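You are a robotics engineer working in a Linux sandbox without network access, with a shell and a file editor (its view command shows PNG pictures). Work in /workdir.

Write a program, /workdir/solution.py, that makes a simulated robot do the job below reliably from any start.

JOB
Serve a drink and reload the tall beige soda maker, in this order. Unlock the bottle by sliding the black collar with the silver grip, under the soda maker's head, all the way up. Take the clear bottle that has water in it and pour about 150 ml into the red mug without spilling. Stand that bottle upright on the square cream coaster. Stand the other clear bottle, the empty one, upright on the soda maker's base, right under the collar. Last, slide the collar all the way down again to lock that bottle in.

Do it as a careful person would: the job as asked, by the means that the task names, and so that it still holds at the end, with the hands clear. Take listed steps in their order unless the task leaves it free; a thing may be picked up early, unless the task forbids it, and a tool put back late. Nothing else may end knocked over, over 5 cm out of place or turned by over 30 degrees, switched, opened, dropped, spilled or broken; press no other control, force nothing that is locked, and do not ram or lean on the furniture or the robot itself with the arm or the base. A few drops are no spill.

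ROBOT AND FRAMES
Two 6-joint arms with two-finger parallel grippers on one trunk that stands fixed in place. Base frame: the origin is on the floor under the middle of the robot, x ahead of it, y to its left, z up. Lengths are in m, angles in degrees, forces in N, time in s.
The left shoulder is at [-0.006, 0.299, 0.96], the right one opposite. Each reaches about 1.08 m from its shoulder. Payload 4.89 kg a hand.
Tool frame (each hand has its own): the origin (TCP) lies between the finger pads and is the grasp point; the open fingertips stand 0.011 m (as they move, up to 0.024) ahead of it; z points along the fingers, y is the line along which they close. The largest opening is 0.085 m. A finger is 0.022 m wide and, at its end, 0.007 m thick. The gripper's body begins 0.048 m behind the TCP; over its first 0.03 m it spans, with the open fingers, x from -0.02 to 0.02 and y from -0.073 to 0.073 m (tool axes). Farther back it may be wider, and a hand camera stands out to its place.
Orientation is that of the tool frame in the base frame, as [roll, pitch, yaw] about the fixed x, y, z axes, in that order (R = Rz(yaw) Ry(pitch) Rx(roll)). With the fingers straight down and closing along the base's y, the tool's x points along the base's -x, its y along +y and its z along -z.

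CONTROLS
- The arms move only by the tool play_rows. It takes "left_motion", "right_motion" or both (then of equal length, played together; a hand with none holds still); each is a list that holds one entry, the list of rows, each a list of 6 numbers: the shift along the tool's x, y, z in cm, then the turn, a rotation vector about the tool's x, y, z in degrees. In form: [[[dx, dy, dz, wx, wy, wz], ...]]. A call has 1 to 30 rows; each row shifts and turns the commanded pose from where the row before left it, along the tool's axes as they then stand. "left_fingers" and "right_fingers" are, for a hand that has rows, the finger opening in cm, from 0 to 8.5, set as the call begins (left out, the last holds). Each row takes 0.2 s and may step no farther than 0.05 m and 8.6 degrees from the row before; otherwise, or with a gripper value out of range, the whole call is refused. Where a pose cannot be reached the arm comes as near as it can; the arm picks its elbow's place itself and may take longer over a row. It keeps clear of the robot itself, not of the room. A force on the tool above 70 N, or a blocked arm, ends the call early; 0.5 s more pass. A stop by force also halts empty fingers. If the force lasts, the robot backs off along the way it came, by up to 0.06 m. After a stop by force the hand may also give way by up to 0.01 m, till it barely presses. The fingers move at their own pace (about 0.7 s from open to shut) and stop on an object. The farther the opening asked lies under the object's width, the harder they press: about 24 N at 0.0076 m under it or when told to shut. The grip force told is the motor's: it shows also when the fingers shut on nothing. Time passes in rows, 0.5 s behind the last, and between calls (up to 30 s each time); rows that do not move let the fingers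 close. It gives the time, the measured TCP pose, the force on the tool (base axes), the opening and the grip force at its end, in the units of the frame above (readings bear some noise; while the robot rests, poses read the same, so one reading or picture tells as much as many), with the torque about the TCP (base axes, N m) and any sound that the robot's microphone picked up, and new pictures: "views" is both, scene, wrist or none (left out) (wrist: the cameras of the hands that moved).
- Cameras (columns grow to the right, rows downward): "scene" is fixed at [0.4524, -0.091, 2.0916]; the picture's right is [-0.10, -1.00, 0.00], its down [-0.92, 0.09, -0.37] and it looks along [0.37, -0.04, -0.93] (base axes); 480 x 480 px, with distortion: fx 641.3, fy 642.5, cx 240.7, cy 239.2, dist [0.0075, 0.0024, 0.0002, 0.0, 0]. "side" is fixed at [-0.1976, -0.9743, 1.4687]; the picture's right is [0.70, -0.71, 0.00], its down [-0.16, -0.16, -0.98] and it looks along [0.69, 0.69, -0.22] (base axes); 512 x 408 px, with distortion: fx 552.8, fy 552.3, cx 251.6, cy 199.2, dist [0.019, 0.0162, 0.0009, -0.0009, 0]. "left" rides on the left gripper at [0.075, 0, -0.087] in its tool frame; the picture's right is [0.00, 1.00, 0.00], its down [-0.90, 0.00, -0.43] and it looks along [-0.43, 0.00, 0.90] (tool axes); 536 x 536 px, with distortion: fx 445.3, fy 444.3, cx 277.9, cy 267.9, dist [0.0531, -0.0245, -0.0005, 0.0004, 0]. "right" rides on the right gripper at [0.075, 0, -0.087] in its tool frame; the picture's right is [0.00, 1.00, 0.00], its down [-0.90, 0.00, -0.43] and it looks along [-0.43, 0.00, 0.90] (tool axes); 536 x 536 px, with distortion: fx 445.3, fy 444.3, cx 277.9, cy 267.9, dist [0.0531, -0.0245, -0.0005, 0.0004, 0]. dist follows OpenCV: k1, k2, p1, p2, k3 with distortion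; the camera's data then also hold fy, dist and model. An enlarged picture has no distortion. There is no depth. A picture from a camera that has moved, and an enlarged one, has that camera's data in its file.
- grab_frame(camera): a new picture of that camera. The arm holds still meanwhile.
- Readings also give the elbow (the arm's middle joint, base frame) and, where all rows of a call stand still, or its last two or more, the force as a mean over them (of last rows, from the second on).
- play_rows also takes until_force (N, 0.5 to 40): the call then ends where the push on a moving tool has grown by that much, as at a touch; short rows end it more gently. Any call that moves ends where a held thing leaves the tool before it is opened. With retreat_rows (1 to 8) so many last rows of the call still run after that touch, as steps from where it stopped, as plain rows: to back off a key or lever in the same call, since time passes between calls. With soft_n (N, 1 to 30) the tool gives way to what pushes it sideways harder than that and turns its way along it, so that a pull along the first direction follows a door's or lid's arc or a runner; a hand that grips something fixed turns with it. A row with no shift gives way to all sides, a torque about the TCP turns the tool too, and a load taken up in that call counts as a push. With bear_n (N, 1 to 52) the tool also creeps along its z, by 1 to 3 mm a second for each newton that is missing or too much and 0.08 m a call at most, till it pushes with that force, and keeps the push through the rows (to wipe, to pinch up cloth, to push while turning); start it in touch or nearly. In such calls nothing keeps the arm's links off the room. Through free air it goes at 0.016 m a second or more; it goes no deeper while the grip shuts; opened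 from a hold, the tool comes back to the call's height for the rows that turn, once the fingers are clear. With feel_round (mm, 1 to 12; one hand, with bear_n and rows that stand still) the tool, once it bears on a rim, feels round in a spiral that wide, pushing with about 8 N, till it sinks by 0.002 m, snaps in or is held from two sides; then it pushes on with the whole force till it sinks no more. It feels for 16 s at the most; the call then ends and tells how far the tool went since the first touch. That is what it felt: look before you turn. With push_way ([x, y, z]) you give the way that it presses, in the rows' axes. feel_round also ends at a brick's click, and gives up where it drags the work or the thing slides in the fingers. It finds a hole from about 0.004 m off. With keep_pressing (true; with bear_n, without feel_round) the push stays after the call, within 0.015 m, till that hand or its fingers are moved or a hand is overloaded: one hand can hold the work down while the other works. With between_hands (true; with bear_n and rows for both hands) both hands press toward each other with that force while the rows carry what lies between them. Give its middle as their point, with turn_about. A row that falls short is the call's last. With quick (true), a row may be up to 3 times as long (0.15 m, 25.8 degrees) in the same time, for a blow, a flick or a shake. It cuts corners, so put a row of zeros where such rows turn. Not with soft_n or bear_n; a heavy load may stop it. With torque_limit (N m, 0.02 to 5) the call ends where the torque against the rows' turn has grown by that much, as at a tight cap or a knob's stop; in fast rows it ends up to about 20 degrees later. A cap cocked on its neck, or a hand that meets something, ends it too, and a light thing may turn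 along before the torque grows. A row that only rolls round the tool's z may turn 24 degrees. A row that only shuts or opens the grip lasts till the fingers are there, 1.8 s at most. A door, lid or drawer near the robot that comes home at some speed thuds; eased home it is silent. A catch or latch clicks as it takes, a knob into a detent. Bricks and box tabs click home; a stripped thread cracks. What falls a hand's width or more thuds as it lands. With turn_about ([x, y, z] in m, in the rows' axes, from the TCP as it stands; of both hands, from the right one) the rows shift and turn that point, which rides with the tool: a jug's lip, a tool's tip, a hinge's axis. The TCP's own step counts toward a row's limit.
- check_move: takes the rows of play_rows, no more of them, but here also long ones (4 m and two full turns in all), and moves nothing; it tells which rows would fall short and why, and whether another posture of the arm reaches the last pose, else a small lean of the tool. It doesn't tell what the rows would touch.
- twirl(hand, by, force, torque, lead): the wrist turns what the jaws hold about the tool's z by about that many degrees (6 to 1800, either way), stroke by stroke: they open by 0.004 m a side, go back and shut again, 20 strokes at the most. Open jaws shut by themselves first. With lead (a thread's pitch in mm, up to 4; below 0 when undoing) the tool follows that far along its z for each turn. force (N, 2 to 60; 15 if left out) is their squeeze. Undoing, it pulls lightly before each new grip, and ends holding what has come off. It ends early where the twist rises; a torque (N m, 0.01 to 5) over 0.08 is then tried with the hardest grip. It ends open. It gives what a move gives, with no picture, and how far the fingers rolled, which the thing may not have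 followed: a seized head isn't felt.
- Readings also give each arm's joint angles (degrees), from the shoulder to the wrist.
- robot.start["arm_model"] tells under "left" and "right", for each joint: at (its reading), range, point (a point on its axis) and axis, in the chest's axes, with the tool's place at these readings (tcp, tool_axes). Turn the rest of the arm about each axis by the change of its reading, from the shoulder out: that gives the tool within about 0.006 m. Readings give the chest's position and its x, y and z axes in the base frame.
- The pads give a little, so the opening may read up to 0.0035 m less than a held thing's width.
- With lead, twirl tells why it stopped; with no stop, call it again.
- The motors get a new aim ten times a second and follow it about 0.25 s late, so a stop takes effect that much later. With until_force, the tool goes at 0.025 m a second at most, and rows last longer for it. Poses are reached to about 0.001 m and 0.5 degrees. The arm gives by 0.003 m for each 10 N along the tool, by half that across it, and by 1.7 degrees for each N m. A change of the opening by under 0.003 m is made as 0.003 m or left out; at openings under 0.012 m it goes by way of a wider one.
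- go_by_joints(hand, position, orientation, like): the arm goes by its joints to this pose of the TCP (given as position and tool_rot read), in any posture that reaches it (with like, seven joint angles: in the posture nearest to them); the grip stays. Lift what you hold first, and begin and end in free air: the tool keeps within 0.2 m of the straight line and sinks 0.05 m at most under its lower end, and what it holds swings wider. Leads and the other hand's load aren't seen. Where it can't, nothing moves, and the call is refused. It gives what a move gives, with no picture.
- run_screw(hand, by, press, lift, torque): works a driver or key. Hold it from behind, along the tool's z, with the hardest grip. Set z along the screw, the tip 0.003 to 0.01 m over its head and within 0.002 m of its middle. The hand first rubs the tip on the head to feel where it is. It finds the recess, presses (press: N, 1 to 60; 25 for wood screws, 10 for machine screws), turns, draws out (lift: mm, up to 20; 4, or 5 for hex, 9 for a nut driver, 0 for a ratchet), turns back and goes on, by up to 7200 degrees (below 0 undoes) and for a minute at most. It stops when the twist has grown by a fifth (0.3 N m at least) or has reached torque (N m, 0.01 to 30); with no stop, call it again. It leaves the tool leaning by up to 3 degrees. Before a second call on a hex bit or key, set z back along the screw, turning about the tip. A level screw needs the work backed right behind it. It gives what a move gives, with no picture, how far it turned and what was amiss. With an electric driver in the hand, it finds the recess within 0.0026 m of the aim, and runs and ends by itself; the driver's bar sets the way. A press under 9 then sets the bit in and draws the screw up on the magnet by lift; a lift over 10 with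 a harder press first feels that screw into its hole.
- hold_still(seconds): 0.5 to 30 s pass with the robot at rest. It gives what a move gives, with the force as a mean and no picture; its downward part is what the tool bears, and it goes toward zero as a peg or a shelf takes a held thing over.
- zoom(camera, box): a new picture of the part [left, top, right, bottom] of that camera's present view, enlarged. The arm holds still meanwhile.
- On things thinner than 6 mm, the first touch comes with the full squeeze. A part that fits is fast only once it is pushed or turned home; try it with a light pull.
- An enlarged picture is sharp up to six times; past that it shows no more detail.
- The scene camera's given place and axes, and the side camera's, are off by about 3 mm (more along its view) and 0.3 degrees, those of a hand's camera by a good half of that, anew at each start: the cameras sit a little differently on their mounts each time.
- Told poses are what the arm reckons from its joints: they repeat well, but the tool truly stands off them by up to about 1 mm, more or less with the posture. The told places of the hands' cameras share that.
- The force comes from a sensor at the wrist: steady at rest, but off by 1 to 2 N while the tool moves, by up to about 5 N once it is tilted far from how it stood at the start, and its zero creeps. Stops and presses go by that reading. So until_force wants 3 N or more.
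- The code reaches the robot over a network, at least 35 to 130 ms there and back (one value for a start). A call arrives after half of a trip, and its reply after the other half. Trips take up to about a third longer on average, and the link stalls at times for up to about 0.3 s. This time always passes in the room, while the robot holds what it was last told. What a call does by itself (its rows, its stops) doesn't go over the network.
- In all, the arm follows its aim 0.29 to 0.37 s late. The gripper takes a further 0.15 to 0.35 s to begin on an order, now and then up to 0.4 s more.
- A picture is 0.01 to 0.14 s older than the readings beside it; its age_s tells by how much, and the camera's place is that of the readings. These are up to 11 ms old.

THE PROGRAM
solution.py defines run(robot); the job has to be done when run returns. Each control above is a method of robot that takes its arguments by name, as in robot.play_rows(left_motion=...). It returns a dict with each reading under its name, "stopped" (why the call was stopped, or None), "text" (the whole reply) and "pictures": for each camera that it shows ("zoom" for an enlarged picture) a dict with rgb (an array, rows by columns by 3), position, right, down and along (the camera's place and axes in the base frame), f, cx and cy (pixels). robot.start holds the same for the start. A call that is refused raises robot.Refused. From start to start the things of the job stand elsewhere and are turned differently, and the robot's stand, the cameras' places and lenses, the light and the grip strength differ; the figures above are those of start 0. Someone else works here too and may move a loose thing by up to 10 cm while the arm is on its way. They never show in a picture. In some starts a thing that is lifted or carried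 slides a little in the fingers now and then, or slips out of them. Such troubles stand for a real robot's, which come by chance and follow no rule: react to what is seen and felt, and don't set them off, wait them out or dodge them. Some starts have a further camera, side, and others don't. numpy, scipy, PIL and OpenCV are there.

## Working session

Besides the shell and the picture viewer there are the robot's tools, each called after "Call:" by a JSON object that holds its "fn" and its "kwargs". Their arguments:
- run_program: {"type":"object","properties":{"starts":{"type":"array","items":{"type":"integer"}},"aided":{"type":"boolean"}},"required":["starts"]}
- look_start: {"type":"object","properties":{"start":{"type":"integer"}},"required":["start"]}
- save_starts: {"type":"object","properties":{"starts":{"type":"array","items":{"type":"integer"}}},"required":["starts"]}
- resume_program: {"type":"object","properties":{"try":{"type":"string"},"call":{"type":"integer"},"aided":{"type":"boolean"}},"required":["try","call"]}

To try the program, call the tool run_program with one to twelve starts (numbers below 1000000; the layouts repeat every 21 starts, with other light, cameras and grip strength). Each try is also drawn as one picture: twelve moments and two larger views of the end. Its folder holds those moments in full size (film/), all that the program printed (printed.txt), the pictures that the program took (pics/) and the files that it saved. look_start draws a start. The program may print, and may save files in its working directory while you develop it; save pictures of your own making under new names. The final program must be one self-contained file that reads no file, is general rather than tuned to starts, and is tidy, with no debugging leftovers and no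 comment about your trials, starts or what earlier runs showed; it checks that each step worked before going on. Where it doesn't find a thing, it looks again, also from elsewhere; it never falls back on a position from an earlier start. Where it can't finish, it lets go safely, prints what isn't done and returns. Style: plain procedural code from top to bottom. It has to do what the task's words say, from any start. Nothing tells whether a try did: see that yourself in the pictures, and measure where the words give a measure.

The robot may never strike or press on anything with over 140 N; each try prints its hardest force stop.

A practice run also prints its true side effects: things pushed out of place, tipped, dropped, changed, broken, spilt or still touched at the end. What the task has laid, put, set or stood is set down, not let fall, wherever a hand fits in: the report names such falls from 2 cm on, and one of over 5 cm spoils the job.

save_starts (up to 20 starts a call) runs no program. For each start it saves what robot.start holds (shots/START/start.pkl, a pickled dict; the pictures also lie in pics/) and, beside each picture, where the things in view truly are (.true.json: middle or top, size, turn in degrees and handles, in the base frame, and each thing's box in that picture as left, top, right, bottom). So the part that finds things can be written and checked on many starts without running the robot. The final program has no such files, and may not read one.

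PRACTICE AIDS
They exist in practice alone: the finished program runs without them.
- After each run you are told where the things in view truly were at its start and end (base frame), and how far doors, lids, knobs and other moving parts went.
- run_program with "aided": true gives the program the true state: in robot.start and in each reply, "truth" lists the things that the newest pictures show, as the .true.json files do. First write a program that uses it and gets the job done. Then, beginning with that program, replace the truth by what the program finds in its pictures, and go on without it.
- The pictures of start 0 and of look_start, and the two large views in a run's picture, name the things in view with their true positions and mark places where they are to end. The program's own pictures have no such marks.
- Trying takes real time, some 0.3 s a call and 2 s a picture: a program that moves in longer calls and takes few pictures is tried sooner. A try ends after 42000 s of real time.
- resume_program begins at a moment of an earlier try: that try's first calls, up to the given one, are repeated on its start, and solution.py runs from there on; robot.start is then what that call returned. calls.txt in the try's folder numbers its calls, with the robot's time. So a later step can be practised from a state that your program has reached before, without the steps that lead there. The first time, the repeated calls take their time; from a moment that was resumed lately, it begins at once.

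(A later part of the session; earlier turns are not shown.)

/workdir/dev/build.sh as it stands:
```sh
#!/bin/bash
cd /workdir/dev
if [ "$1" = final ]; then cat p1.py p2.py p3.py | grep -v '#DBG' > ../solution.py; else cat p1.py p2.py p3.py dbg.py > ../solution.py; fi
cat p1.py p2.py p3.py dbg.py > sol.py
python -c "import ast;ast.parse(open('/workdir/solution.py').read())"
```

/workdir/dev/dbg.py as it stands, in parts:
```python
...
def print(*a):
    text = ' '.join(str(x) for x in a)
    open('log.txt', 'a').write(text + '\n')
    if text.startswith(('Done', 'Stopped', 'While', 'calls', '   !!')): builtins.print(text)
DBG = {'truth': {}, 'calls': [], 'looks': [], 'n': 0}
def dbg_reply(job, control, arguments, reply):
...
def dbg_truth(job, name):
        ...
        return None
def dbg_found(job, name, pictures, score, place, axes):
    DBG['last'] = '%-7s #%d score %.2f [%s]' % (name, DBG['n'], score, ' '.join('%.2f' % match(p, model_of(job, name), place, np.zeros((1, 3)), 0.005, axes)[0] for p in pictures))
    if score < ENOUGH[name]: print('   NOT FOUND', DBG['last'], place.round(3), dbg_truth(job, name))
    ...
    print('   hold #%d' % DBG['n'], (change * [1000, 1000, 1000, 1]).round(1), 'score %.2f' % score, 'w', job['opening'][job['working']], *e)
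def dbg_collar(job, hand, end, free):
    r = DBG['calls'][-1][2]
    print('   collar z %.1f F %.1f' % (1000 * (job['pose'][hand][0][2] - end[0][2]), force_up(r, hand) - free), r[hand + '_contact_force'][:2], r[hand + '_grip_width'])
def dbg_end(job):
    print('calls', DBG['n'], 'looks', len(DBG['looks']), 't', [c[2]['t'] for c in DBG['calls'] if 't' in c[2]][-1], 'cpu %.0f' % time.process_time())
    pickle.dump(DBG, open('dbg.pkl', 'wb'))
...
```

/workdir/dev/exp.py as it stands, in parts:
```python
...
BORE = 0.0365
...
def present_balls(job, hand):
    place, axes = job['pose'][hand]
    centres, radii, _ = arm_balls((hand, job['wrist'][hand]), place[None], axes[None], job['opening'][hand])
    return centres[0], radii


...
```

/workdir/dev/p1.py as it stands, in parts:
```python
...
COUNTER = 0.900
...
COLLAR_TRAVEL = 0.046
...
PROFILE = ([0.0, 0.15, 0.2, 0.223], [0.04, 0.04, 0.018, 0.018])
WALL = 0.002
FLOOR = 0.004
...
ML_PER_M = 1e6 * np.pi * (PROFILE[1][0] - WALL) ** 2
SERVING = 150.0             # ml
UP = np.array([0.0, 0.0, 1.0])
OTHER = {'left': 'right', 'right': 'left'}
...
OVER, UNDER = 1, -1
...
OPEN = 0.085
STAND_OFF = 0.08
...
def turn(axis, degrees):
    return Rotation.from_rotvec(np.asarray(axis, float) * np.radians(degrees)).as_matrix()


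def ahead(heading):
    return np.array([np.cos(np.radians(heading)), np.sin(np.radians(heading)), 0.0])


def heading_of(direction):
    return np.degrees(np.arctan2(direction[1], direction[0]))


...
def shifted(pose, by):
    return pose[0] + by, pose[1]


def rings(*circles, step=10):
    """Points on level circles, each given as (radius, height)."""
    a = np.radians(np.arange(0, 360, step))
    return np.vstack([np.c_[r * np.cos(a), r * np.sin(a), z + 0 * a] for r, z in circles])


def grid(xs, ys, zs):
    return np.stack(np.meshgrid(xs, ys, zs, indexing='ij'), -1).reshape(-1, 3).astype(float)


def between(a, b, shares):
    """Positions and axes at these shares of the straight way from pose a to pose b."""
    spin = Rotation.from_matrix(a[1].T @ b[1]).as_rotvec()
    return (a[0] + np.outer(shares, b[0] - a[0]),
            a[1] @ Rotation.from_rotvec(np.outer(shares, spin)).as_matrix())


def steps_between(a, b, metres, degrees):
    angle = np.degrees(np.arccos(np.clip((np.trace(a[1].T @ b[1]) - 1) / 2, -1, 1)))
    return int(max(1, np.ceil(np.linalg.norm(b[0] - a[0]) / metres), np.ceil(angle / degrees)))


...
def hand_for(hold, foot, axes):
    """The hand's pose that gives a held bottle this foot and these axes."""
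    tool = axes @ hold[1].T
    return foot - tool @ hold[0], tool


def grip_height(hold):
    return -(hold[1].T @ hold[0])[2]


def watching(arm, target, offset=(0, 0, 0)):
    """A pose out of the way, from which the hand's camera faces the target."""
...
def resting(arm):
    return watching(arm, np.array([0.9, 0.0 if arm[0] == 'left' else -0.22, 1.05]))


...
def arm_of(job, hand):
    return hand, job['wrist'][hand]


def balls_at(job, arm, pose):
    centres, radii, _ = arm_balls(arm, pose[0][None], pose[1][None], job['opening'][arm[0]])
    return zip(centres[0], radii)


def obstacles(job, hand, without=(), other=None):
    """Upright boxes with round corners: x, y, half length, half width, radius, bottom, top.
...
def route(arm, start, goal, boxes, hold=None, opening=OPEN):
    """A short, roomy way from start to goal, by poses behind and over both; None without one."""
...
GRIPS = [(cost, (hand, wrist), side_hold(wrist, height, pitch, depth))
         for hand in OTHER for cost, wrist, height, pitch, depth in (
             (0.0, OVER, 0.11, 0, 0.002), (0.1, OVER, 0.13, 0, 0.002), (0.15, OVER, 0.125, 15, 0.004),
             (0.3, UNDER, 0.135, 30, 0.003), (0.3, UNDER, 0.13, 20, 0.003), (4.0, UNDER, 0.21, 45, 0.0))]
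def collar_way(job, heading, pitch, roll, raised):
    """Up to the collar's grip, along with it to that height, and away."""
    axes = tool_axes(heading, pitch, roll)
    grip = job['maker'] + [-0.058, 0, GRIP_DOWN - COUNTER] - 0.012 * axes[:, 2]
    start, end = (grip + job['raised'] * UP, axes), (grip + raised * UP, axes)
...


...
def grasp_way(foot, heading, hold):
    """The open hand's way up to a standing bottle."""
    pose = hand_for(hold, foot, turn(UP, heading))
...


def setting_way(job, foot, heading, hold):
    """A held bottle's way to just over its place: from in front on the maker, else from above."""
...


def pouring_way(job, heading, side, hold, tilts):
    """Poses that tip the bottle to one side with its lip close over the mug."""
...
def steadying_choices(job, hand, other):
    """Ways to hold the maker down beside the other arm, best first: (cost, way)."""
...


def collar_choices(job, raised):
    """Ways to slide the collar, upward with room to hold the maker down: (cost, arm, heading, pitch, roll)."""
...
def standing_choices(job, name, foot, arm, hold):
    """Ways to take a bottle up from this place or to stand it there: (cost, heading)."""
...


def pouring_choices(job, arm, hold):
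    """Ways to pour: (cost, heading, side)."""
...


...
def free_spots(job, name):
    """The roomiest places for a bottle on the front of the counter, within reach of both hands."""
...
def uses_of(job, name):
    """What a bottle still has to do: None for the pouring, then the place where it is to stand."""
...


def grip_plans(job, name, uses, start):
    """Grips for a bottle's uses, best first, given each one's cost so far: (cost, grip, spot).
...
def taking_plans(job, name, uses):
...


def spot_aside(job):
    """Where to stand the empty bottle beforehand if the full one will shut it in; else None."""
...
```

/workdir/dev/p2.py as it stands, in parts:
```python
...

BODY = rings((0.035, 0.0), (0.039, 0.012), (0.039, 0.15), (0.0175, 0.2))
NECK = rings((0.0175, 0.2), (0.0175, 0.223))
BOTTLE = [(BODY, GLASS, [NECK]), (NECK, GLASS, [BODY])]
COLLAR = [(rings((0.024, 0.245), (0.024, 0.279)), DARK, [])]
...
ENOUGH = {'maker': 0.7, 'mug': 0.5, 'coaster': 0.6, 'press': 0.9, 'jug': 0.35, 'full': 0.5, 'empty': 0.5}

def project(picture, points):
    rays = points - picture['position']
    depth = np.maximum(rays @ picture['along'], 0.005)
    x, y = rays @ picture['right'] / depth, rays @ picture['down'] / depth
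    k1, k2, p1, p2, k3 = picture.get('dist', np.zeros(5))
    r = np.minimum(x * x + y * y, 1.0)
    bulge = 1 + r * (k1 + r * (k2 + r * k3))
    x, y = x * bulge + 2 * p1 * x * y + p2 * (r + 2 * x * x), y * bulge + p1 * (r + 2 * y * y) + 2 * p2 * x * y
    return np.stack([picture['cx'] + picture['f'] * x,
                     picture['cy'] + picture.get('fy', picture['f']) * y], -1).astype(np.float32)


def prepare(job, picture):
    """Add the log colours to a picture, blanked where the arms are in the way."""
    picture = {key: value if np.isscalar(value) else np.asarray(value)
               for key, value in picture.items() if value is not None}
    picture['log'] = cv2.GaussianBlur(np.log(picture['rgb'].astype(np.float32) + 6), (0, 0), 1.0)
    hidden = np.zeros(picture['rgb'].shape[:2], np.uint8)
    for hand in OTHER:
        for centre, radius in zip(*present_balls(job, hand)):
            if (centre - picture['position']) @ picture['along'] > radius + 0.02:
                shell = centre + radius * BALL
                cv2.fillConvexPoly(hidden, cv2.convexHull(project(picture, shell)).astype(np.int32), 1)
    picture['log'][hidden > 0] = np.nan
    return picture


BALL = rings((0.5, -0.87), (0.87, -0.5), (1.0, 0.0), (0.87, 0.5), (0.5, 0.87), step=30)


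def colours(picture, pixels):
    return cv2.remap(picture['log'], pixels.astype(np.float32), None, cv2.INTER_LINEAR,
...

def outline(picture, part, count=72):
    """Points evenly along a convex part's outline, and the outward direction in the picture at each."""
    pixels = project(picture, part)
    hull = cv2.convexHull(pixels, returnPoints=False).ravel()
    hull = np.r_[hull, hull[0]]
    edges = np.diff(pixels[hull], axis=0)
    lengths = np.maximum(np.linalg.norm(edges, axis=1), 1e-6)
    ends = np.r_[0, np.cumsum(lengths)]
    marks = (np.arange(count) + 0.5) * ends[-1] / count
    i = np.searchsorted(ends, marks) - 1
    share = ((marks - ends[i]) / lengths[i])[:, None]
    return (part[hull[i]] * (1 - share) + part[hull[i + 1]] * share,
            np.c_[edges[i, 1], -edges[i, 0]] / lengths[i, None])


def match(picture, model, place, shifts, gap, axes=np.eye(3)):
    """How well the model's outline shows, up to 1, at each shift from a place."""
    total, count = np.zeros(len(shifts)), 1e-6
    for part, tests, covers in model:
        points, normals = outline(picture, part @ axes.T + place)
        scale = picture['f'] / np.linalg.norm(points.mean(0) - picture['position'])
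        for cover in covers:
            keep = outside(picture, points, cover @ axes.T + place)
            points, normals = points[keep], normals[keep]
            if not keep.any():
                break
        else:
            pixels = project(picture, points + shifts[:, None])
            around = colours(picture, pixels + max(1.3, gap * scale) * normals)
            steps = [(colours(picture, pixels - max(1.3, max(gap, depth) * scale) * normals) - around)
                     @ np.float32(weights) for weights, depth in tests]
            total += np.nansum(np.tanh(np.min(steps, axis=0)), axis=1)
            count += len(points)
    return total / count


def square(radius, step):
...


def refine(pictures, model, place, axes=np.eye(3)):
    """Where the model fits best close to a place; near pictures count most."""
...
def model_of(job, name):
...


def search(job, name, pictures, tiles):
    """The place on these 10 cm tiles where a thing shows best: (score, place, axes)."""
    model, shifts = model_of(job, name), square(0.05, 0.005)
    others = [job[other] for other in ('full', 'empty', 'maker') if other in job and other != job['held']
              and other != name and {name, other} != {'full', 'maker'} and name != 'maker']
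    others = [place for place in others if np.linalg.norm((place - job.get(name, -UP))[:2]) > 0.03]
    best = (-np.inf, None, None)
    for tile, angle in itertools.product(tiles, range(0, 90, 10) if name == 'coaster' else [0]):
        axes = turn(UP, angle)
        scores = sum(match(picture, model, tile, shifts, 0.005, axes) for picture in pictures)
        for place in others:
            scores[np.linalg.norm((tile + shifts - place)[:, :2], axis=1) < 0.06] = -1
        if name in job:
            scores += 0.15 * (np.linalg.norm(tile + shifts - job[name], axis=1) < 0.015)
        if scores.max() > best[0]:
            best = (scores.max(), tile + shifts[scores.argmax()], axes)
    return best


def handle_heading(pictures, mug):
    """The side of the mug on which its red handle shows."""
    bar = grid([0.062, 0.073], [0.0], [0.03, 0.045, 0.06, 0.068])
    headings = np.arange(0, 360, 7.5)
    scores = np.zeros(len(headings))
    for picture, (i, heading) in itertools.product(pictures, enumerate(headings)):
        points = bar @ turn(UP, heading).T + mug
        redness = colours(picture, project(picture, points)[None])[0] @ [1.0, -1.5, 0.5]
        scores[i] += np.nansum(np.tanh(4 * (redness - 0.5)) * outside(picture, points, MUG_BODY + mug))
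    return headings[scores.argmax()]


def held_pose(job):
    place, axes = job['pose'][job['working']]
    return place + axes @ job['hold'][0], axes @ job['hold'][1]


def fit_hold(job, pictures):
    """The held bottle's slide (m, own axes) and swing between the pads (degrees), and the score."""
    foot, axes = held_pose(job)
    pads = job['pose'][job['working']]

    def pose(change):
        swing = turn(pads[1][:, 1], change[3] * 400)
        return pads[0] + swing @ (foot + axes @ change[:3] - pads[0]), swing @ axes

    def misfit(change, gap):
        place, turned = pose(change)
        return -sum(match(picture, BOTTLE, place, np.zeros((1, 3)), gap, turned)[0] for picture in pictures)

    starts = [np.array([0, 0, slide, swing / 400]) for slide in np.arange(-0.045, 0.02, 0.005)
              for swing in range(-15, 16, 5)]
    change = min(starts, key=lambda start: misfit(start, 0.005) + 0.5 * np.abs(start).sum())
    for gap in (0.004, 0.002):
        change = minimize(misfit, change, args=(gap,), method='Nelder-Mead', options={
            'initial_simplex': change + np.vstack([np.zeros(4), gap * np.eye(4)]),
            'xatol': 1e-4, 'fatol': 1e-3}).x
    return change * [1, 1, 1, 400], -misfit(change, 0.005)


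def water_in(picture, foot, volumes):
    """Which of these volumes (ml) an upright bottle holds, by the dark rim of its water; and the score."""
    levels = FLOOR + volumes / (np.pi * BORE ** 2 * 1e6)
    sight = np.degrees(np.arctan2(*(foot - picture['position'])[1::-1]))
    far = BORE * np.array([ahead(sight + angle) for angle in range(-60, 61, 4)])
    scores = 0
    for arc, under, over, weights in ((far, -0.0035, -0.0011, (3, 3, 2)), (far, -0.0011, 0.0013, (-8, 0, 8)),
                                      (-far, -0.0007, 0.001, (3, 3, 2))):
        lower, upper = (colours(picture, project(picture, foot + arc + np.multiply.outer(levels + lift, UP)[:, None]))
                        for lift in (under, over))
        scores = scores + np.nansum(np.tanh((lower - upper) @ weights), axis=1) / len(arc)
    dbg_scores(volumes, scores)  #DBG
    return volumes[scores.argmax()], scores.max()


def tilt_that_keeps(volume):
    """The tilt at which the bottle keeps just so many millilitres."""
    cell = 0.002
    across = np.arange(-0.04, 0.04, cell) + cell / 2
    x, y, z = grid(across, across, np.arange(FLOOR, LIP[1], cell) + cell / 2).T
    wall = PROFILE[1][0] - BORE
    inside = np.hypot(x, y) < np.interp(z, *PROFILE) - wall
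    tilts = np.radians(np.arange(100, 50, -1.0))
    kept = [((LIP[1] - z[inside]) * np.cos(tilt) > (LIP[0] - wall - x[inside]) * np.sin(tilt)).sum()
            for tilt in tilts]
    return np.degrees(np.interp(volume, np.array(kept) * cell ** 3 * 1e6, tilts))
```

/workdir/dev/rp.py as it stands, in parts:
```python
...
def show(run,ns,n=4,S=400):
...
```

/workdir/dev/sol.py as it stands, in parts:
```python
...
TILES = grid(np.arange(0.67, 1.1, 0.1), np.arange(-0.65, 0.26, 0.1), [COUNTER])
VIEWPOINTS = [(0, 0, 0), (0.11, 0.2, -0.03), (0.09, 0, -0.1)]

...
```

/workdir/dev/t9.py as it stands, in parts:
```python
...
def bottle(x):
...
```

```bash
cd /workdir/dev && cat t16.py | head -50 && python - <<'E'
s=open('p2.py').read()
def rep(a,b,n=1):
    global s
    assert s.count(a)>=1,a
    s=s.replace(a,b) if n==0 else s.replace(a,b,n)
rep("for centre, radius in zip(*present_balls(job, hand)):","for centre, radius in balls_at(job, arm_of(job, hand), job['pose'][hand]):")
rep('''

BALL = rings((0.5, -0.87), (0.87, -0.5), (1.0, 0.0), (0.87, 0.5), (0.5, 0.87), step=30)
''','')
rep('''

def project(''','''BALL = rings((0.5, -0.87), (0.87, -0.5), (1.0, 0.0), (0.87, 0.5), (0.5, 0.87), step=30)


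def project(''')
a=s.index('def search('); b=s.index('def handle_heading')
s=s[:a]+'''def search(job, name, pictures, tiles):
    """The place on these 10 cm tiles where a thing shows best: (score, place, axes)."""
    model, shifts = model_of(job, name), square(0.05, 0.005)
    last = job.get(name, np.full(3, np.inf))
    taken = [job[other] for other in ('maker', 'full', 'empty')
             if other in job and other != job['held'] and np.linalg.norm((job[other] - last)[:2]) > 0.03]
    best = (-np.inf, None, None)
    for tile, angle in itertools.product(tiles, range(0, 90, 10) if name == 'coaster' else [0]):
        axes, places = turn(UP, angle), tile + shifts
        scores = sum(match(picture, model, tile, shifts, 0.005, axes) for picture in pictures)
        scores += 0.15 * (np.linalg.norm(places - last, axis=1) < 0.015)
        for place in taken:
            scores[np.linalg.norm((places - place)[:, :2], axis=1) < 0.06] = -1
        if scores.max() > best[0]:
            best = (scores.max(), places[scores.argmax()], axes)
    return best


def sightings_in(pictures, model, place, axes):
    """Where each picture puts a thing near a place, and with what weight, by the camera's spot."""
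    sightings = {}
    for picture in pictures:
        seen = refine([picture], model, place, axes)
        score = match(picture, model, seen, np.zeros((1, 3)), 0.005, axes)[0]
        if score > 0.25:
            sight = seen - picture['position']
            errors = np.array([0.004, 0.004] if np.linalg.norm(sight) > 1.0 else [0.0055, 0.002])
            frame = turn(UP, heading_of(sight))[:2, :2] / (errors * max(1, 0.5 / score))
            sightings[tuple(np.round(picture['position'] / 0.08))] = (seen[:2], frame @ frame.T)
    return sightings


def fused(sightings):
    """The place that fits the sightings best, and its covariance."""
    spread = np.linalg.inv(sum(weight for _, weight in sightings.values()))
    return spread @ sum(weight @ seen for seen, weight in sightings.values()), spread


def agree(sightings, others):
    (a, spread_a), (b, spread_b) = fused(sightings), fused(others)
    return (a - b) @ np.linalg.solve(spread_a + spread_b, a - b) < 12


'''+s[b:]
a=s.index('def fit_hold('); b=s.index('def water_in')
s=s[:a]+'''def slide_seen(job, pictures):
    """How far the held bottle's outline lies under where it should be."""
    foot, axes = held_pose(job)
    tests = [((-5.0, 0.0, 0.0), 0.0), ((-9.0, 4.5, 4.5), 0.005)]
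    model = [(part, tests, covers) for part, _, covers in BOTTLE]
    depths, slides = np.arange(-0.004, 0.0061, 0.002), np.arange(-0.006, 0.0401, 0.002)
    shifts = grid(depths, np.arange(-0.003, 0.0031, 0.0015), -slides) @ axes.T
    fit = -1000 * depths[:, None] ** 2
    for hand, picture in zip(OTHER, pictures):
        weight, gap = (1.0, 0.0008) if hand == job['working'] else (0.5, 0.002)
        scores = match(picture, model, foot, shifts, gap, axes, 160)
        fit = fit + weight * scores.reshape(len(depths), -1, len(slides)).max(1)
    return slides[fit.max(0).argmax()]


'''+s[b:]
rep("def match(picture, model, place, shifts, gap, axes=np.eye(3)):","def match(picture, model, place, shifts, gap, axes=np.eye(3), marks=72):")
rep("outline(picture, part @ axes.T + place)","outline(picture, part @ axes.T + place, marks)")
rep("def outline(picture, part, count=72):","def outline(picture, part, count):")
rep('''    levels = FLOOR + volumes / (np.pi * BORE ** 2 * 1e6)
    sight = np.degrees(np.arctan2(*(foot - picture['position'])[1::-1]))
    far = BORE * np.array(''','''    levels = FLOOR + volumes / ML_PER_M
    sight = heading_of(foot - picture['position'])
    far = 0.0365 * np.array(''')
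rep('''    wall = PROFILE[1][0] - BORE
''','')
rep("- wall","- WALL",0)
open('p2.py','w').write(s)
E
```

```text
from rp import *
import sol
S=pickle.load(open('holds.pkl','rb'))
BODY=rings((0.036,0.0),(0.04,0.012),(0.04,0.15),(0.018,0.2));NECK=rings((0.018,0.2),(0.018,0.223))
def mk(tests): return [(BODY,tests,[NECK]),(NECK,tests,[BODY])]
variants={'glass':mk(GLASS),
 'g5':mk([((-5.0,0,0),0.0),((-9.0,4.5,4.5),0.005)]),
 'tint':mk([((-10.0,3,7),0.004)]),
 'edge':mk([((-5.0,0,0),0.0)]),
}
_o=sol.outline
sol.outline=lambda p,part,count=72:_o(p,part,160)
def nominal(job,run):
    g=job.get('grip')
    if g is None: g=(3 if job['wrist'][job['working']]==UNDER else 0)
    return GRIPS[g][2]
ss=np.arange(-0.04,0.0061,0.002);ph=np.arange(-9,10,3.0);ds=np.arange(-0.004,0.0081,0.002);ls=np.arange(-0.003,0.0031,0.001)
out={}
for i in range(int(sys.argv[1]),len(S),2):
    if 2<i<15: continue
    run,n,l,r,t=S[i];job=l[2];hold=nominal(job,run);P,R=job['pose'][job['working']]
    own,idle=(l,r) if job['working']=='left' else (r,l)
    po,pi=prepare(own[2],load(own[0])),prepare(idle[2],load(idle[0]))
    foot,axes=P+R@hold[0],R@hold[1]
    true=axes.T@(np.array(t['centre'])-foot-0.1115*axes[:,2])
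    sh=grid(ds,ls,[0])@axes.T
    res={}
    for k,m in variants.items():
        A=np.zeros((2,len(ss),len(ph),len(ds),len(ls)))
        for a,s in enumerate(ss):
            for b,f in enumerate(ph):
                sw=turn(axes[:,1],f);pl=P+sw@(foot+s*axes[:,2]-P)
                A[0,a,b]=match(po,m,pl,sh,0.0008,sw@axes).reshape(len(ds),len(ls))
                A[1,a,b]=match(pi,m,pl,sh,0.002,sw@axes).reshape(len(ds),len(ls))
        res[k]=A
    out[i]=(run,n,true,t['tilt'],np.degrees(np.arccos(min(1,axes[2,2]))),res,job['wrist'][job['working']])
pickle.dump(out,open('fit%s.pkl'%sys.argv[1],'wb'))
```

```bash
cd /workdir/dev && python - <<'E'
s=open('p2.py').read()
s=s.replace("BODY = rings((0.035, 0.0), (0.039, 0.012), (0.039, 0.15), (0.0175, 0.2))\nNECK = rings((0.0175, 0.2), (0.0175, 0.223))","BODY = rings((0.036, 0.0), (0.04, 0.012), (0.04, 0.15), (0.018, 0.2))\nNECK = rings((0.018, 0.2), (0.018, 0.223))")
open('p2.py','w').write(s)
E
cat > p3.py <<'E'


# ---------------------------------------------------------------- moving

def command(job, control, **arguments):
    """Call one of the robot's controls and note the readings."""
    reply = getattr(job['robot'], control)(**arguments)
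    for hand in OTHER:
        if hand + '_position' in reply:
            axes = Rotation.from_euler('xyz', reply[hand + '_tool_rot'], degrees=True).as_matrix()
            job['pose'][hand] = (np.array(reply[hand + '_position']), axes)
            job['opening'][hand] = reply[hand + '_grip_width']
    dbg_reply(job, control, arguments, reply)  #DBG
    return reply


def play(job, hand, poses, **options):
    """One row for each pose."""
    rows = [[*(100 * a[1].T @ (b[0] - a[0])), *Rotation.from_matrix(a[1].T @ b[1]).as_rotvec(degrees=True)]
            for a, b in zip([job['pose'][hand]] + poses, poses)]
    return command(job, 'play_rows', **{hand + '_motion': [np.array(rows).tolist()]}, **options)


def move(job, hand, pose, step=0.04, **options):
    """Go straight to a pose, easing in and out, by at most about that step a row."""
    start = job['pose'][hand]
    count = min(30, steps_between(start, pose, step / 1.5, 5) + 1)
    shares = np.arange(1, count + 1) / count
    return play(job, hand, list(zip(*between(start, pose, shares ** 2 * (3 - 2 * shares)))), **options)


def reach(job, hand, pose, step=0.04):
    """Move, and make sure that the hand got there."""
    for _ in range(2):
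        stopped = move(job, hand, pose, step)['stopped']
        if stopped:
            raise RuntimeError(f'the {hand} hand was {stopped}')
        if steps_between(job['pose'][hand], pose, 0.003, 1.5) == 1:
            return
    job['shunned'].append(job['goal'])
    raise RuntimeError(f'the {hand} hand fell short of its pose')


def fingers(job, hand, opening):
    command(job, 'play_rows', **{hand + '_motion': [[[0] * 6] * 3], hand + '_fingers': 100 * opening})
    return job['opening'][hand]


def force_up(reply, hand):
    return reply.get(hand + '_mean force', reply[hand + '_contact_force'])[2]


def take_posture(job, arm):
    """Swing a free hand to its resting pose, with the wrist joint over or under the tool."""
    if job['wrist'].get(arm[0]) == arm[1]:
        return
    place, axes = resting(arm)
    like = [15, -5, 0, 60, -65, -90, 0] if arm[1] == OVER else [15, -10, 0, 70, 85, 90, 0]
    with warnings.catch_warnings(action='ignore'):
        orientation = Rotation.from_matrix(axes).as_euler('xyz', degrees=True)
    command(job, 'go_by_joints', hand=arm[0], position=place.tolist(), orientation=orientation.tolist(), like=like)
    if steps_between(job['pose'][arm[0]], (place, axes), 0.01, 3) > 1:
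        raise RuntimeError(f'the {arm[0]} hand did not reach its resting pose')
    job['wrist'][arm[0]] = arm[1]


def follow_route(job, hand, goal, go=reach):
    """Go to a pose by a way that is clear; False if there is none."""
    hold = job['hold'] if job['held'] and hand == job['working'] else None
    boxes = obstacles(job, hand, other=(arm_of(job, OTHER[hand]), job['pose'][OTHER[hand]]))
    way = route(arm_of(job, hand), job['pose'][hand], goal, boxes, hold, job['opening'][hand])
    for pose in way or []:
        go(job, hand, pose)
    return way is not None


def rest(job, hand):
    if not follow_route(job, hand, resting(arm_of(job, hand))):
        raise RuntimeError(f'the {hand} hand has no clear way back')


def park(job):
    """Take the working hand out of the way."""
    if job['working']:
        rest(job, job['working'])
        job['working'] = None


def travel(job, arm, goal):
    """Put this arm to work and bring it to a pose; False if it has no clear way there."""
    if any(steps_between(goal, pose, 0.01, 3) == 1 for pose in job['shunned']):
        return False
    if job['working'] and arm_of(job, job['working']) != arm:
        park(job)
    take_posture(job, arm)
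    job['working'], job['goal'] = arm[0], goal
    return follow_route(job, arm[0], goal)


# ---------------------------------------------------------------- looking

TILES = grid(np.arange(0.67, 1.1, 0.1), np.arange(-0.65, 0.26, 0.1), [COUNTER])
VIEWPOINTS = [(0, 0, 0), (0.11, 0.2, -0.03), (0.09, 0, -0.1)]


def pictures_of(job, target, offset=(0, 0, 0), cameras=('left', 'right', 'scene')):
    """Turn the free hands' cameras on a target and take pictures."""
    for hand in OTHER:
        if hand != job['working'] and hand in cameras and target is not None:
            pose = watching(arm_of(job, hand), target, offset)
            if steps_between(job['pose'][hand], pose, 0.01, 8) > 1:
                follow_route(job, hand, pose, move)
    job['pictures'] = [prepare(job, command(job, 'grab_frame', camera=camera)['pictures'][camera])
                       for camera in cameras]
    return job['pictures']


def note_place(job, name, pictures, tiles, strictness=1.0):
    """Look for a thing in pictures and note where it stands; False if it doesn't show."""
    score, place, axes = search(job, name, pictures, tiles)
    dbg_found(job, name, pictures, score, place, axes, strictness)  #DBG
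    if score < strictness * ENOUGH[name]:
        return False
    model = model_of(job, name)
    sightings = sightings_in(pictures, model, refine(pictures, model, place, axes), axes)
    if not sightings:
        return False
    known = job['sightings'].get(name)
    if known and agree(known, sightings):
        sightings = known | sightings
    elif name == 'mug':
        job['handle'] = handle_heading(pictures, place)
    job[name], job['sightings'][name] = np.r_[fused(sightings)[0], place[2]], sightings
    dbg_place(job, name, place, len(sightings), strictness)  #DBG
    return True


def find(job, name):
    """Look for a thing around its last place, then all over and from elsewhere."""
    last = job.get(name)
    for offset in VIEWPOINTS:
        pictures = pictures_of(job, np.array([0.85, -0.1, COUNTER]) if last is None
                               else last + (0.2 if name == 'maker' else 0.05) * UP, offset)
        near = last is not None and note_place(job, name, pictures, last + square(0.1, 0.1))
        if near or note_place(job, name, pictures, TILES):
            return
    raise RuntimeError(f'the {name} bottle was not found' if name in ('full', 'empty')
                       else f'the {name} was not found')


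def as_planned(job, name):
    """Find a thing again, and any other that shows; whether all of them are still in their places."""
    places = {thing: job[thing] for thing in THINGS if thing != job['held']}
    find(job, name)
    for thing in places.keys() - {name}:
        note_place(job, thing, job['pictures'], places[thing] + square(0.1, 0.1), strictness=2.0)
    return all(np.linalg.norm(job[thing] - place) < 0.012 for thing, place in places.items())


def survey(job):
    """Find everything on the counter."""
    for hand in OTHER:
        take_posture(job, (hand, UNDER))
    pictures = pictures_of(job, None)
    for name in ('maker', 'mug', 'coaster', 'empty'):
        note_place(job, name, pictures, TILES)
    note_place(job, 'press', pictures, TILES[TILES[:, 0] > 0.9])
    note_place(job, 'jug', pictures, TILES[(TILES[:, 0] < 0.9) & (TILES[:, 1] < -0.3)])
    for name in ('maker', 'mug', 'coaster', 'empty'):
        if name not in job:
            find(job, name)
    job['full'], job['sightings']['full'] = uses_of(job, 'empty')[0], job['sightings']['maker']


def water_seen(job, least, most):
    """The millilitres in the gripped bottle, by the camera of the hand that grips it."""
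    for _ in range(3):
        picture, = pictures_of(job, None, cameras=[job['working']])
        volume, score = water_in(picture, held_pose(job)[0], np.arange(max(least, 0), most))
        print('   water %.0f score %.2f' % (volume, score), '#%d' % DBG['n'])  #DBG
        if score > 0.6:
            return volume
    raise RuntimeError('the water level does not show')


def note_slide(job, slide):
    foot, axes = job['hold']
    job['hold'] = (foot - slide * axes[:, 2], axes)


def check_hold(job):
    """Note how far the bottle has slid down in the fingers, by its water level or else by its outline."""
    if job['held'] == 'full':
        slide = (job['water'] - water_seen(job, job['water'] - 200, job['water'] + 30)) / ML_PER_M
        note_slide(job, slide)
    else:
        slide = slide_seen(job, pictures_of(job, held_pose(job)[0] + 0.1 * UP, cameras=OTHER))
        note_slide(job, slide if slide > 0.007 else 0.0)
    dbg_hold(job, slide)  #DBG


# ---------------------------------------------------------------- the collar

def collar_height(job, pictures):
    """How far the collar is raised."""
    lifts = np.arange(-0.01, COLLAR_TRAVEL + 0.01, 0.0005)
    shifts = grid([0.0], np.arange(-0.002, 0.0021, 0.001), lifts)
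    fit = sum(match(picture, COLLAR, job['maker'], shifts, 0.0015)
              / np.linalg.norm(picture['position'] - job['maker']) for picture in pictures)
    return shifts[fit.argmax(), 2]


def hold_maker_down(job, hand):
    """Press on the maker's base so that it can't tip; whether the hand got there."""
    take_posture(job, (hand, UNDER))
    fingers(job, hand, 0.0)
    other = (arm_of(job, OTHER[hand]), job['pose'][OTHER[hand]])
    for _, (back, over) in steadying_choices(job, hand, other)[:4]:
        if follow_route(job, hand, back):
            reach(job, hand, over, 0.01)
            r = \
            play(job, hand, [job['pose'][hand]] * 8, bear_n=22, push_way=(over[1].T @ -UP).tolist(),
                 keep_pressing=True)
            print('   steady', hand, (1000 * (job['pose'][hand][0] - over[0])).round(1), r[hand + '_contact_force'])  #DBG
            return True
    return False


def push_collar(job, hand, travel_left, free, limit):
    """Slide the pinched grip by so much and on to its stop, then take the strain off."""
    sign, end = np.sign(travel_left), shifted(job['pose'][hand], travel_left * UP)
    dbg_collar(job, hand, end, free)  #DBG
    push = abs(force_up(move(job, hand, end, 0.004, until_force=limit), hand) - free)
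    job['drag'] = max(job['drag'], push)
    dbg_collar(job, hand, end, free)  #DBG
    for _ in range(8):
        short = sign * (end[0] - job['pose'][hand][0])[2] + 0.002
        if short < 0.0005 or push > min(job['drag'] + 5, limit):
            break
        step = sign * min(short + 0.001, 0.004) * UP
        push = abs(force_up(move(job, hand, shifted(job['pose'][hand], step)), hand) - free)
        dbg_collar(job, hand, end, free)  #DBG
    for _ in range(4):
        push = force_up(command(job, 'hold_still', seconds=0.5), hand) - free
        if abs(push) < 4:
            break
        move(job, hand, shifted(job['pose'][hand], (0.0002 if sign > 0 else 0.0004) * push * UP))
        dbg_collar(job, hand, end, free)  #DBG


def slide_collar(job, raised):
    """Pinch the silver grip and slide the collar to that end of its travel."""
    for _ in range(5):
        for _, arm, heading, pitch, roll in collar_choices(job, raised)[:8]:
            if travel(job, arm, collar_way(job, heading, pitch, roll, raised)[0]):
                break
        else:
            raise RuntimeError('no clear way to the collar')
        hand, helper = arm[0], OTHER[arm[0]]
        print('collar', arm, heading, pitch, roll)  #DBG
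        if not as_planned(job, 'maker'):
            continue
        way, seen = collar_way(job, heading, pitch, roll, raised), collar_height(job, job['pictures'])
        fingers(job, hand, 0.024)
        reach(job, hand, way[0])
        reach(job, hand, way[1], 0.015)
        steady = not raised or hold_maker_down(job, helper)
        free = force_up(command(job, 'hold_still', seconds=0.5), hand)
        if 0.005 < fingers(job, hand, 0.004) < 0.015:
            push_collar(job, hand, raised - job['raised'], free, 40 if steady else 17)
        fingers(job, hand, 0.022)
        if raised:
            reach(job, helper, shifted(job['pose'][helper], 0.02 * UP), 0.01)
            rest(job, helper)
            fingers(job, helper, OPEN)
        reach(job, hand, shifted(job['pose'][hand], -0.06 * ahead(heading)), 0.015)
        pictures = pictures_of(job, job['maker'] + 0.2 * UP, cameras=OTHER)
        height = np.clip(job['raised'] + collar_height(job, pictures) - seen, 0, COLLAR_TRAVEL)
        print('   collar height %.1f seen %.1f %.1f' % (1000 * height, 1000 * seen, 1000 * collar_height(job, pictures)), dbg_truth(job, 'collar'))  #DBG
        job['raised'] = raised if abs(height - raised) < 0.004 else height
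        note_place(job, 'maker', pictures, [job['maker']])
        if job['raised'] == raised:
            return
    raise RuntimeError('the collar did not slide to its end')


# ---------------------------------------------------------------- the bottles

def approach(job, name, uses):
    """Bring an open hand before a bottle, for a grip that suits its uses: (grip, heading, spot)."""
    for _, grip, spot in taking_plans(job, name, uses)[:4]:
        _, arm, hold = GRIPS[grip]
        for _, heading in standing_choices(job, name, job[name], arm, hold)[:2]:
            if job['opening'][arm[0]] < OPEN - 0.002:
                fingers(job, arm[0], OPEN)
            if travel(job, arm, grasp_way(job[name], heading, hold)[0]):
                return grip, heading, spot
    raise RuntimeError(f'no clear way to the {name} bottle')


def lift(job, foot, heading):
    out, lifted = setting_way(job, foot, heading, job['hold'])
    reach(job, job['working'], lifted, 0.006)
    check_hold(job)
    reach(job, job['working'], setting_way(job, foot, heading, job['hold'])[0], 0.015)


def take(job, name, uses):
    """Take up a bottle; the spot to stand it on first if this grip doesn't serve, else None."""
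    for _ in range(6):
        grip, heading, spot = approach(job, name, uses)
        _, (hand, _), hold = GRIPS[grip]
        print('take', name, GRIPS[grip][1], grip % 6, heading, spot)  #DBG
        if not as_planned(job, name):
            continue
        back, grasp = grasp_way(job[name], heading, hold)
        reach(job, hand, back)
        reach(job, hand, grasp, 0.015)
        if abs(fingers(job, hand, 0.0) - 2 * np.interp(grip_height(hold), *PROFILE)) < 0.009:
            job['held'], job['grip'], job['hold'] = name, grip, hold
            if name == 'full' and 'filled' not in job:
                job['filled'] = job['water'] = water_seen(job, 150, 660)
            lift(job, job[name], heading)
            return spot
        fingers(job, hand, OPEN)
        reach(job, hand, back, 0.015)
    raise RuntimeError(f'the {name} bottle could not be gripped')


def lower(job, foot, heading):
    """Lower the held bottle till it stands, which also tells how far it has slid."""
    hand, stop = job['working'], np.inf
    lowest = hand_for(job['hold'], foot - 0.02 * UP, turn(UP, heading))
    for _ in range(4):
        count = min(30, steps_between(job['pose'][hand], lowest, 0.001, 1))
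        poses = zip(*between(job['pose'][hand], lowest, np.arange(1, count + 1) / count))
        reply = play(job, hand, list(poses), until_force=3.5)
        height = (held_pose(job)[0] - foot)[2]
        print('   touch', (reply['stopped'] or '')[:18], 'foot %.1f' % (1000 * height), reply[hand + '_contact_force'])  #DBG
        if reply['stopped'] and (height < 0.005 or stop - height < 0.002):
            return note_slide(job, height)
        stop = height
    raise RuntimeError(f'the {job["held"]} bottle found no ground')


def let_go(job, foot, heading):
    hand = job['working']
    job['released'] = job['pose'][hand]
    fingers(job, hand, OPEN)
    job[job['held']], job['sightings'][job['held']], job['held'] = foot, {}, None
    reach(job, hand, shifted(job['pose'][hand], -STAND_OFF * ahead(heading)), 0.015)


def stand(job, base, spot=None):
    """Stand the held bottle on the coaster or the maker, or on a spot; the heading, or None if it didn't."""
    name, hand = job['held'], job['working']
    for _ in range(5):
        foot = uses_of(job, name)[-1] if base else spot
        for _, heading in standing_choices(job, name, foot, arm_of(job, hand), job['hold'])[:4]:
            if travel(job, arm_of(job, hand), setting_way(job, foot, heading, job['hold'])[0]):
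                break
        else:
            return None
        print('stand', name, base, heading)  #DBG
        if as_planned(job, base or 'maker'):
            break
    else:
        return None
    check_hold(job)
    foot = uses_of(job, name)[-1] if base else spot
    for pose in setting_way(job, foot, heading, job['hold']):
        reach(job, hand, pose, 0.015)
    lower(job, foot, heading)
    if name == 'full':
        job['water'] = water_seen(job, job['water'] - 50, job['water'] + 130)
        job['served'] = job['served'] and job['filled'] - job['water'] > SERVING - 25
        print('   POURED by touch %.0f' % (job['filled'] - job['water']))  #DBG
        if base and not job['served']:
            return lift(job, foot, heading)
    let_go(job, foot, heading)
    find(job, name)
    return heading


def stand_anywhere(job):
    if all(stand(job, None, spot) is None for spot in free_spots(job, job['held'])):
        raise RuntimeError(f'no room to set the {job["held"]} bottle down')


def fetch(job, name, uses):
    """Get a bottle into a hand that can serve its next use, if need be by way of a spot on the counter."""
    for _ in range(4):
        if job['held']:
            plans = grip_plans(job, name, uses, np.where(np.arange(len(GRIPS)) == job['grip'], 0, np.inf))
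            spot = plans[0][2] if plans else None
        else:
            spot = take(job, name, uses)
        if spot is None:
            return
        if stand(job, None, spot) is None:
            stand_anywhere(job)
    raise RuntimeError(f'no grip on the {name} bottle serves')


def make_room(job):
    """Stand the empty bottle aside if the full one on the coaster would shut it in."""
    spot = spot_aside(job)
    if spot is not None:
        fetch(job, 'empty', [spot])
        if stand(job, None, spot) is None:
            stand_anywhere(job)


def deliver(job, name, base):
    """Stand a bottle on its base once the drink is served; the hand's heading there."""
    for _ in range(4):
        serve(job)
        fetch(job, name, uses_of(job, name))
        heading = stand(job, base)
        if heading is None and job['served']:
            stand_anywhere(job)
        elif heading is not None and np.linalg.norm(job[name] - uses_of(job, name)[-1]) < 0.015:
            return heading
    raise RuntimeError(f'the {name} bottle does not stand on the {base}')


def neck_offset(job):
    """The shift that brings the empty bottle right under the collar, from close-ups of both."""
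    sides, offsets = [], []
    middle = job['maker'] + 0.24 * UP
    for hand, picture in zip(OTHER, pictures_of(job, middle, cameras=OTHER)):
        u, v = project(picture, middle)
        half = 0.1 * picture['f'] / np.linalg.norm(middle - picture['position'])
        box = [int(u - half), int(v - half), int(u + half), int(v + half)]
        close = prepare(job, command(job, 'zoom', camera=hand, box=box)['pictures']['zoom'])
        side = ahead(heading_of(middle - close['position']) + 90)
        collar, neck = (refine([close], model, place) for model, place in (
            (model_of(job, 'maker')[:1], job['maker']), (BOTTLE, job['empty'])))
        sides.append(side[:2])
        offsets.append(side @ (collar - neck))
    return np.r_[np.linalg.solve(sides, offsets), 0.0]


def reload(job):
    """Stand the empty bottle on the maker, and shift it till it is right under the collar."""
    heading = deliver(job, 'empty', 'maker')
    arm = arm_of(job, job['working'])
    for tries_left in (2, 1, 0):
        park(job)
        offset = neck_offset(job)
        print('   neck offset', (offset * 1000).round(1), 'true', dbg_truth(job, 'offset'))  #DBG
        if np.linalg.norm(offset) < (0.0035 if tries_left else 0.006):
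            return
        grasp, foot = job['released'], uses_of(job, 'empty')[0]
        if not tries_left or not travel(job, arm, shifted(grasp, -STAND_OFF * ahead(heading))):
            break
        reach(job, arm[0], grasp, 0.015)
        fingers(job, arm[0], 0.0)
        job['held'] = 'empty'
        reach(job, arm[0], shifted(grasp, 0.005 * UP), 0.004)
        reach(job, arm[0], shifted(grasp, 0.005 * UP + offset), 0.004)
        lower(job, np.r_[held_pose(job)[0][:2], foot[2]], heading)
        let_go(job, foot, heading)
    raise RuntimeError('the empty bottle does not stand right under the collar')


# ---------------------------------------------------------------- pouring

def tip(job, heading, side, wanted):
    """Tip the bottle till about so much has run out, as felt by its weight, and right it again."""
    hand = job['working']

    def tilt_through(tilts):
        reply = play(job, hand, pouring_way(job, heading, side, job['hold'], tilts))
        if reply['stopped']:
            raise RuntimeError(f'the pouring was {reply["stopped"]}')
        return reply  #DBG

    def weigh():
        reply = command(job, 'hold_still', seconds=0.5)
        return reply['t'], -force_up(reply, hand) / 0.00981

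    brink, tilt = tilt_that_keeps(job['water']) - 4, tilt_that_keeps(job['water'] - wanted - 50)
    tilt_through(brink * (1 - np.cos(np.linspace(0, np.pi, 25)[1:])) / 2)
    r = \
    tilt_through(np.linspace(brink, tilt, int((tilt - brink) / 1.5) + 2)[1:])
    print('   tilt %.1f -> %.1f wanted %.0f' % (brink + 4, tilt, wanted), r['t'], -force_up(r, hand) / 0.00981)  #DBG
    log = [weigh()]
    for _ in range(12):
        log.append(weigh())
        first, rate = ((a[1] - b[1]) / (b[0] - a[0]) for a, b in (log[:2], log[-2:]))
        missing = wanted - (1.7 * first + log[0][1] - log[-1][1] + 0.8 * rate)
        if missing < 0.8 * rate or rate < 2:
            time.sleep(float(np.clip(missing / max(rate, 2), 0, 1)))
            break
    print('   log', [(round(t - r['t'], 2), round(w, 1)) for t, w in log], 'missing %.0f' % missing)  #DBG
    tilt_through(np.r_[np.linspace(tilt, brink, 6)[1:], brink * (1 - np.sin(np.linspace(0, np.pi / 2, 25)[1:]) ** 1.5)])


def serve(job):
    """Pour a serving into the mug, most of it at once, and check it by the water left in the bottle."""
    for _ in range(9):
        if job['served']:
            return
        fetch(job, 'full', uses_of(job, 'full'))
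        arm = arm_of(job, job['working'])
        for _, heading, side in pouring_choices(job, arm, job['hold'])[:4]:
            if travel(job, arm, pouring_way(job, heading, side, job['hold'], [0])[0]):
                break
        else:
            stand_anywhere(job)
            continue
        print('pour', heading, side)  #DBG
        if not as_planned(job, 'mug'):
            continue
        check_hold(job)
        reach(job, arm[0], pouring_way(job, heading, side, job['hold'], [0])[0])
        missing = SERVING - (job['filled'] - job['water'])
        tip(job, heading, side, missing if missing < 70 else missing - 35)
        job['water'] = water_seen(job, job['water'] - 250, job['water'] + 10)
        job['served'] = job['filled'] - job['water'] > SERVING - 12
        print('   POURED %.0f' % (job['filled'] - job['water']))  #DBG
    raise RuntimeError('the mug did not get its serving')


# ---------------------------------------------------------------- the job

def recover(job):
    """After a mishap: set down what is held, take the hands away and look at everything again."""
    hand = job['working']
    if job['held'] and job['opening'][hand] < 0.025:
        job[job['held']] = np.r_[held_pose(job)[0][:2], COUNTER]
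        job['sightings'][job['held']], job['held'] = {}, None
    if job['held']:
        stand_anywhere(job)
    elif hand:
        fingers(job, hand, OPEN)
        place, axes = job['pose'][hand]
        move(job, hand, (place - 0.06 * ahead(heading_of(axes[:, 2])), axes), 0.015)
    park(job)
    for hand in job['wrist']:
        rest(job, hand)


def attempt(job, step, arguments):
    """Do a step, afresh if it goes wrong; whether it is done."""
    for _ in range(3):
        try:
            step(job, *arguments)
            return True
        except (RuntimeError, job['robot'].Refused) as trouble:
            print(f'Trouble: {trouble}.')
        try:
            recover(job)
        except (RuntimeError, job['robot'].Refused) as trouble:
            print(f'Trouble in clearing up: {trouble}.')
    return False


def run(robot):
    job = {'robot': robot, 'pose': {}, 'opening': {}, 'wrist': {}, 'sightings': {}, 'shunned': [], 'goal': None,
           'working': None, 'held': None, 'hold': None, 'grip': None, 'raised': 0.0, 'drag': 0.0, 'served': False}
    steps = [('find the things', survey),
             ('unlock the bottle', slide_collar, COLLAR_TRAVEL),
             ('make room', make_room),
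             ('pour the drink', serve),
             ('stand the bottle on the coaster', deliver, 'full', 'coaster'),
             ('stand the empty bottle under the collar', reload),
             ('lock it in', slide_collar, 0.0),
             ('clear the hands', park)]
    for number, (_, step, *arguments) in enumerate(steps):
        if not attempt(job, step, arguments):
            print('Not done: ' + '; '.join(step[0] for step in steps[number:]) + '.')
            dbg_end(job)  #DBG
            return
    print(f'Done: about {job["filled"] - job["water"]:.0f} ml served, and the soda maker is reloaded.')
    dbg_end(job)  #DBG
E
python - <<'E'
s=open('/workdir/dev/p3.py').read()
s=s.replace("r = \\\n","r = \\\n")
s=s.replace("VIEWPOINTS =","THINGS = ('maker', 'mug', 'coaster', 'full', 'empty')\nVIEWPOINTS =",1)
open('/workdir/dev/p3.py','w').write(s)
s=open('/workdir/dev/build.sh').read()
s=s.replace("grep -v '#DBG'","grep -v -e '#DBG' -e 'r = \\\\$'")
open('/workdir/dev/build.sh','w').write(s)
s=open('/workdir/dev/dbg.py').read()
s=s.replace("('Done', 'Stopped', 'While', 'calls', '   !!')","('Done', 'Trouble', 'Not done', 'calls', '   !!')")
a=s.index('def dbg_found'); b=s.index('def dbg_collar')
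s=s[:a]+'''def dbg_found(job, name, pictures, score, place, axes, strict):
    DBG['last'] = '%-7s #%d score %.2f [%s]' % (name, DBG['n'], score, ' '.join('%.2f' % match(p, model_of(job, name), place, np.zeros((1, 3)), 0.005, axes)[0] for p in pictures))
    DBG['before'] = job.get(name)
    if score < ENOUGH[name] and strict == 1: print('   NOT FOUND', DBG['last'], place.round(3), dbg_truth(job, name))
def dbg_place(job, name, place, n, strict):
    t = dbg_truth(job, name)
    e = (job[name][:2].round(3),) if t is None else ('err', ((place - t)[:2] * 1000).round(1), 'kept', ((job[name] - t)[:2] * 1000).round(1))
    h = ('handle', job['handle'], DBG['truth'].get('mug', {}).get('yaw')) if name == 'mug' else ()
    jump = DBG['before'] is not None and np.linalg.norm(DBG['before'] - job[name]) > 0.012
    if jump: print('   !! JUMP', DBG['last'], DBG['before'].round(3), job[name].round(3), *e)
    elif strict == 1 or (t is not None and np.linalg.norm((job[name] - t)[:2]) > 0.006): print('  ', DBG['last'], 'n', n, *e, *h, '' if strict == 1 else 'ASIDE')
def dbg_hold(job, slide):
    t = DBG['truth'].get(job['held']); foot, axes = held_pose(job); e = ''
    if t: e = 'left', (axes.T @ (np.array(t['centre']) - foot - 0.1115 * axes[:, 2]) * 1000).round(1).tolist(), 'tilt', t['tilt']
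    print('   hold #%d slide %.1f height %.0f' % (DBG['n'], 1000 * slide, 1000 * grip_height(job['hold'])), 'w', job['opening'][job['working']], *e)
'''+s[b:]
s=s.replace("r[hand + '_grip_width'])","r[hand + '_grip_width'], 'other', r[OTHER[hand] + '_contact_force'])")
open('/workdir/dev/dbg.py','w').write(s)
E
cat build.sh; ./build.sh
```

```text
#!/bin/bash
cd /workdir/dev
if [ "$1" = final ]; then cat p1.py p2.py p3.py | grep -v -e '#DBG' -e 'r = \\$' > ../solution.py; else cat p1.py p2.py p3.py dbg.py > ../solution.py; fi
cat p1.py p2.py p3.py dbg.py > sol.py
python -c "import ast;ast.parse(open('/workdir/solution.py').read())"
```

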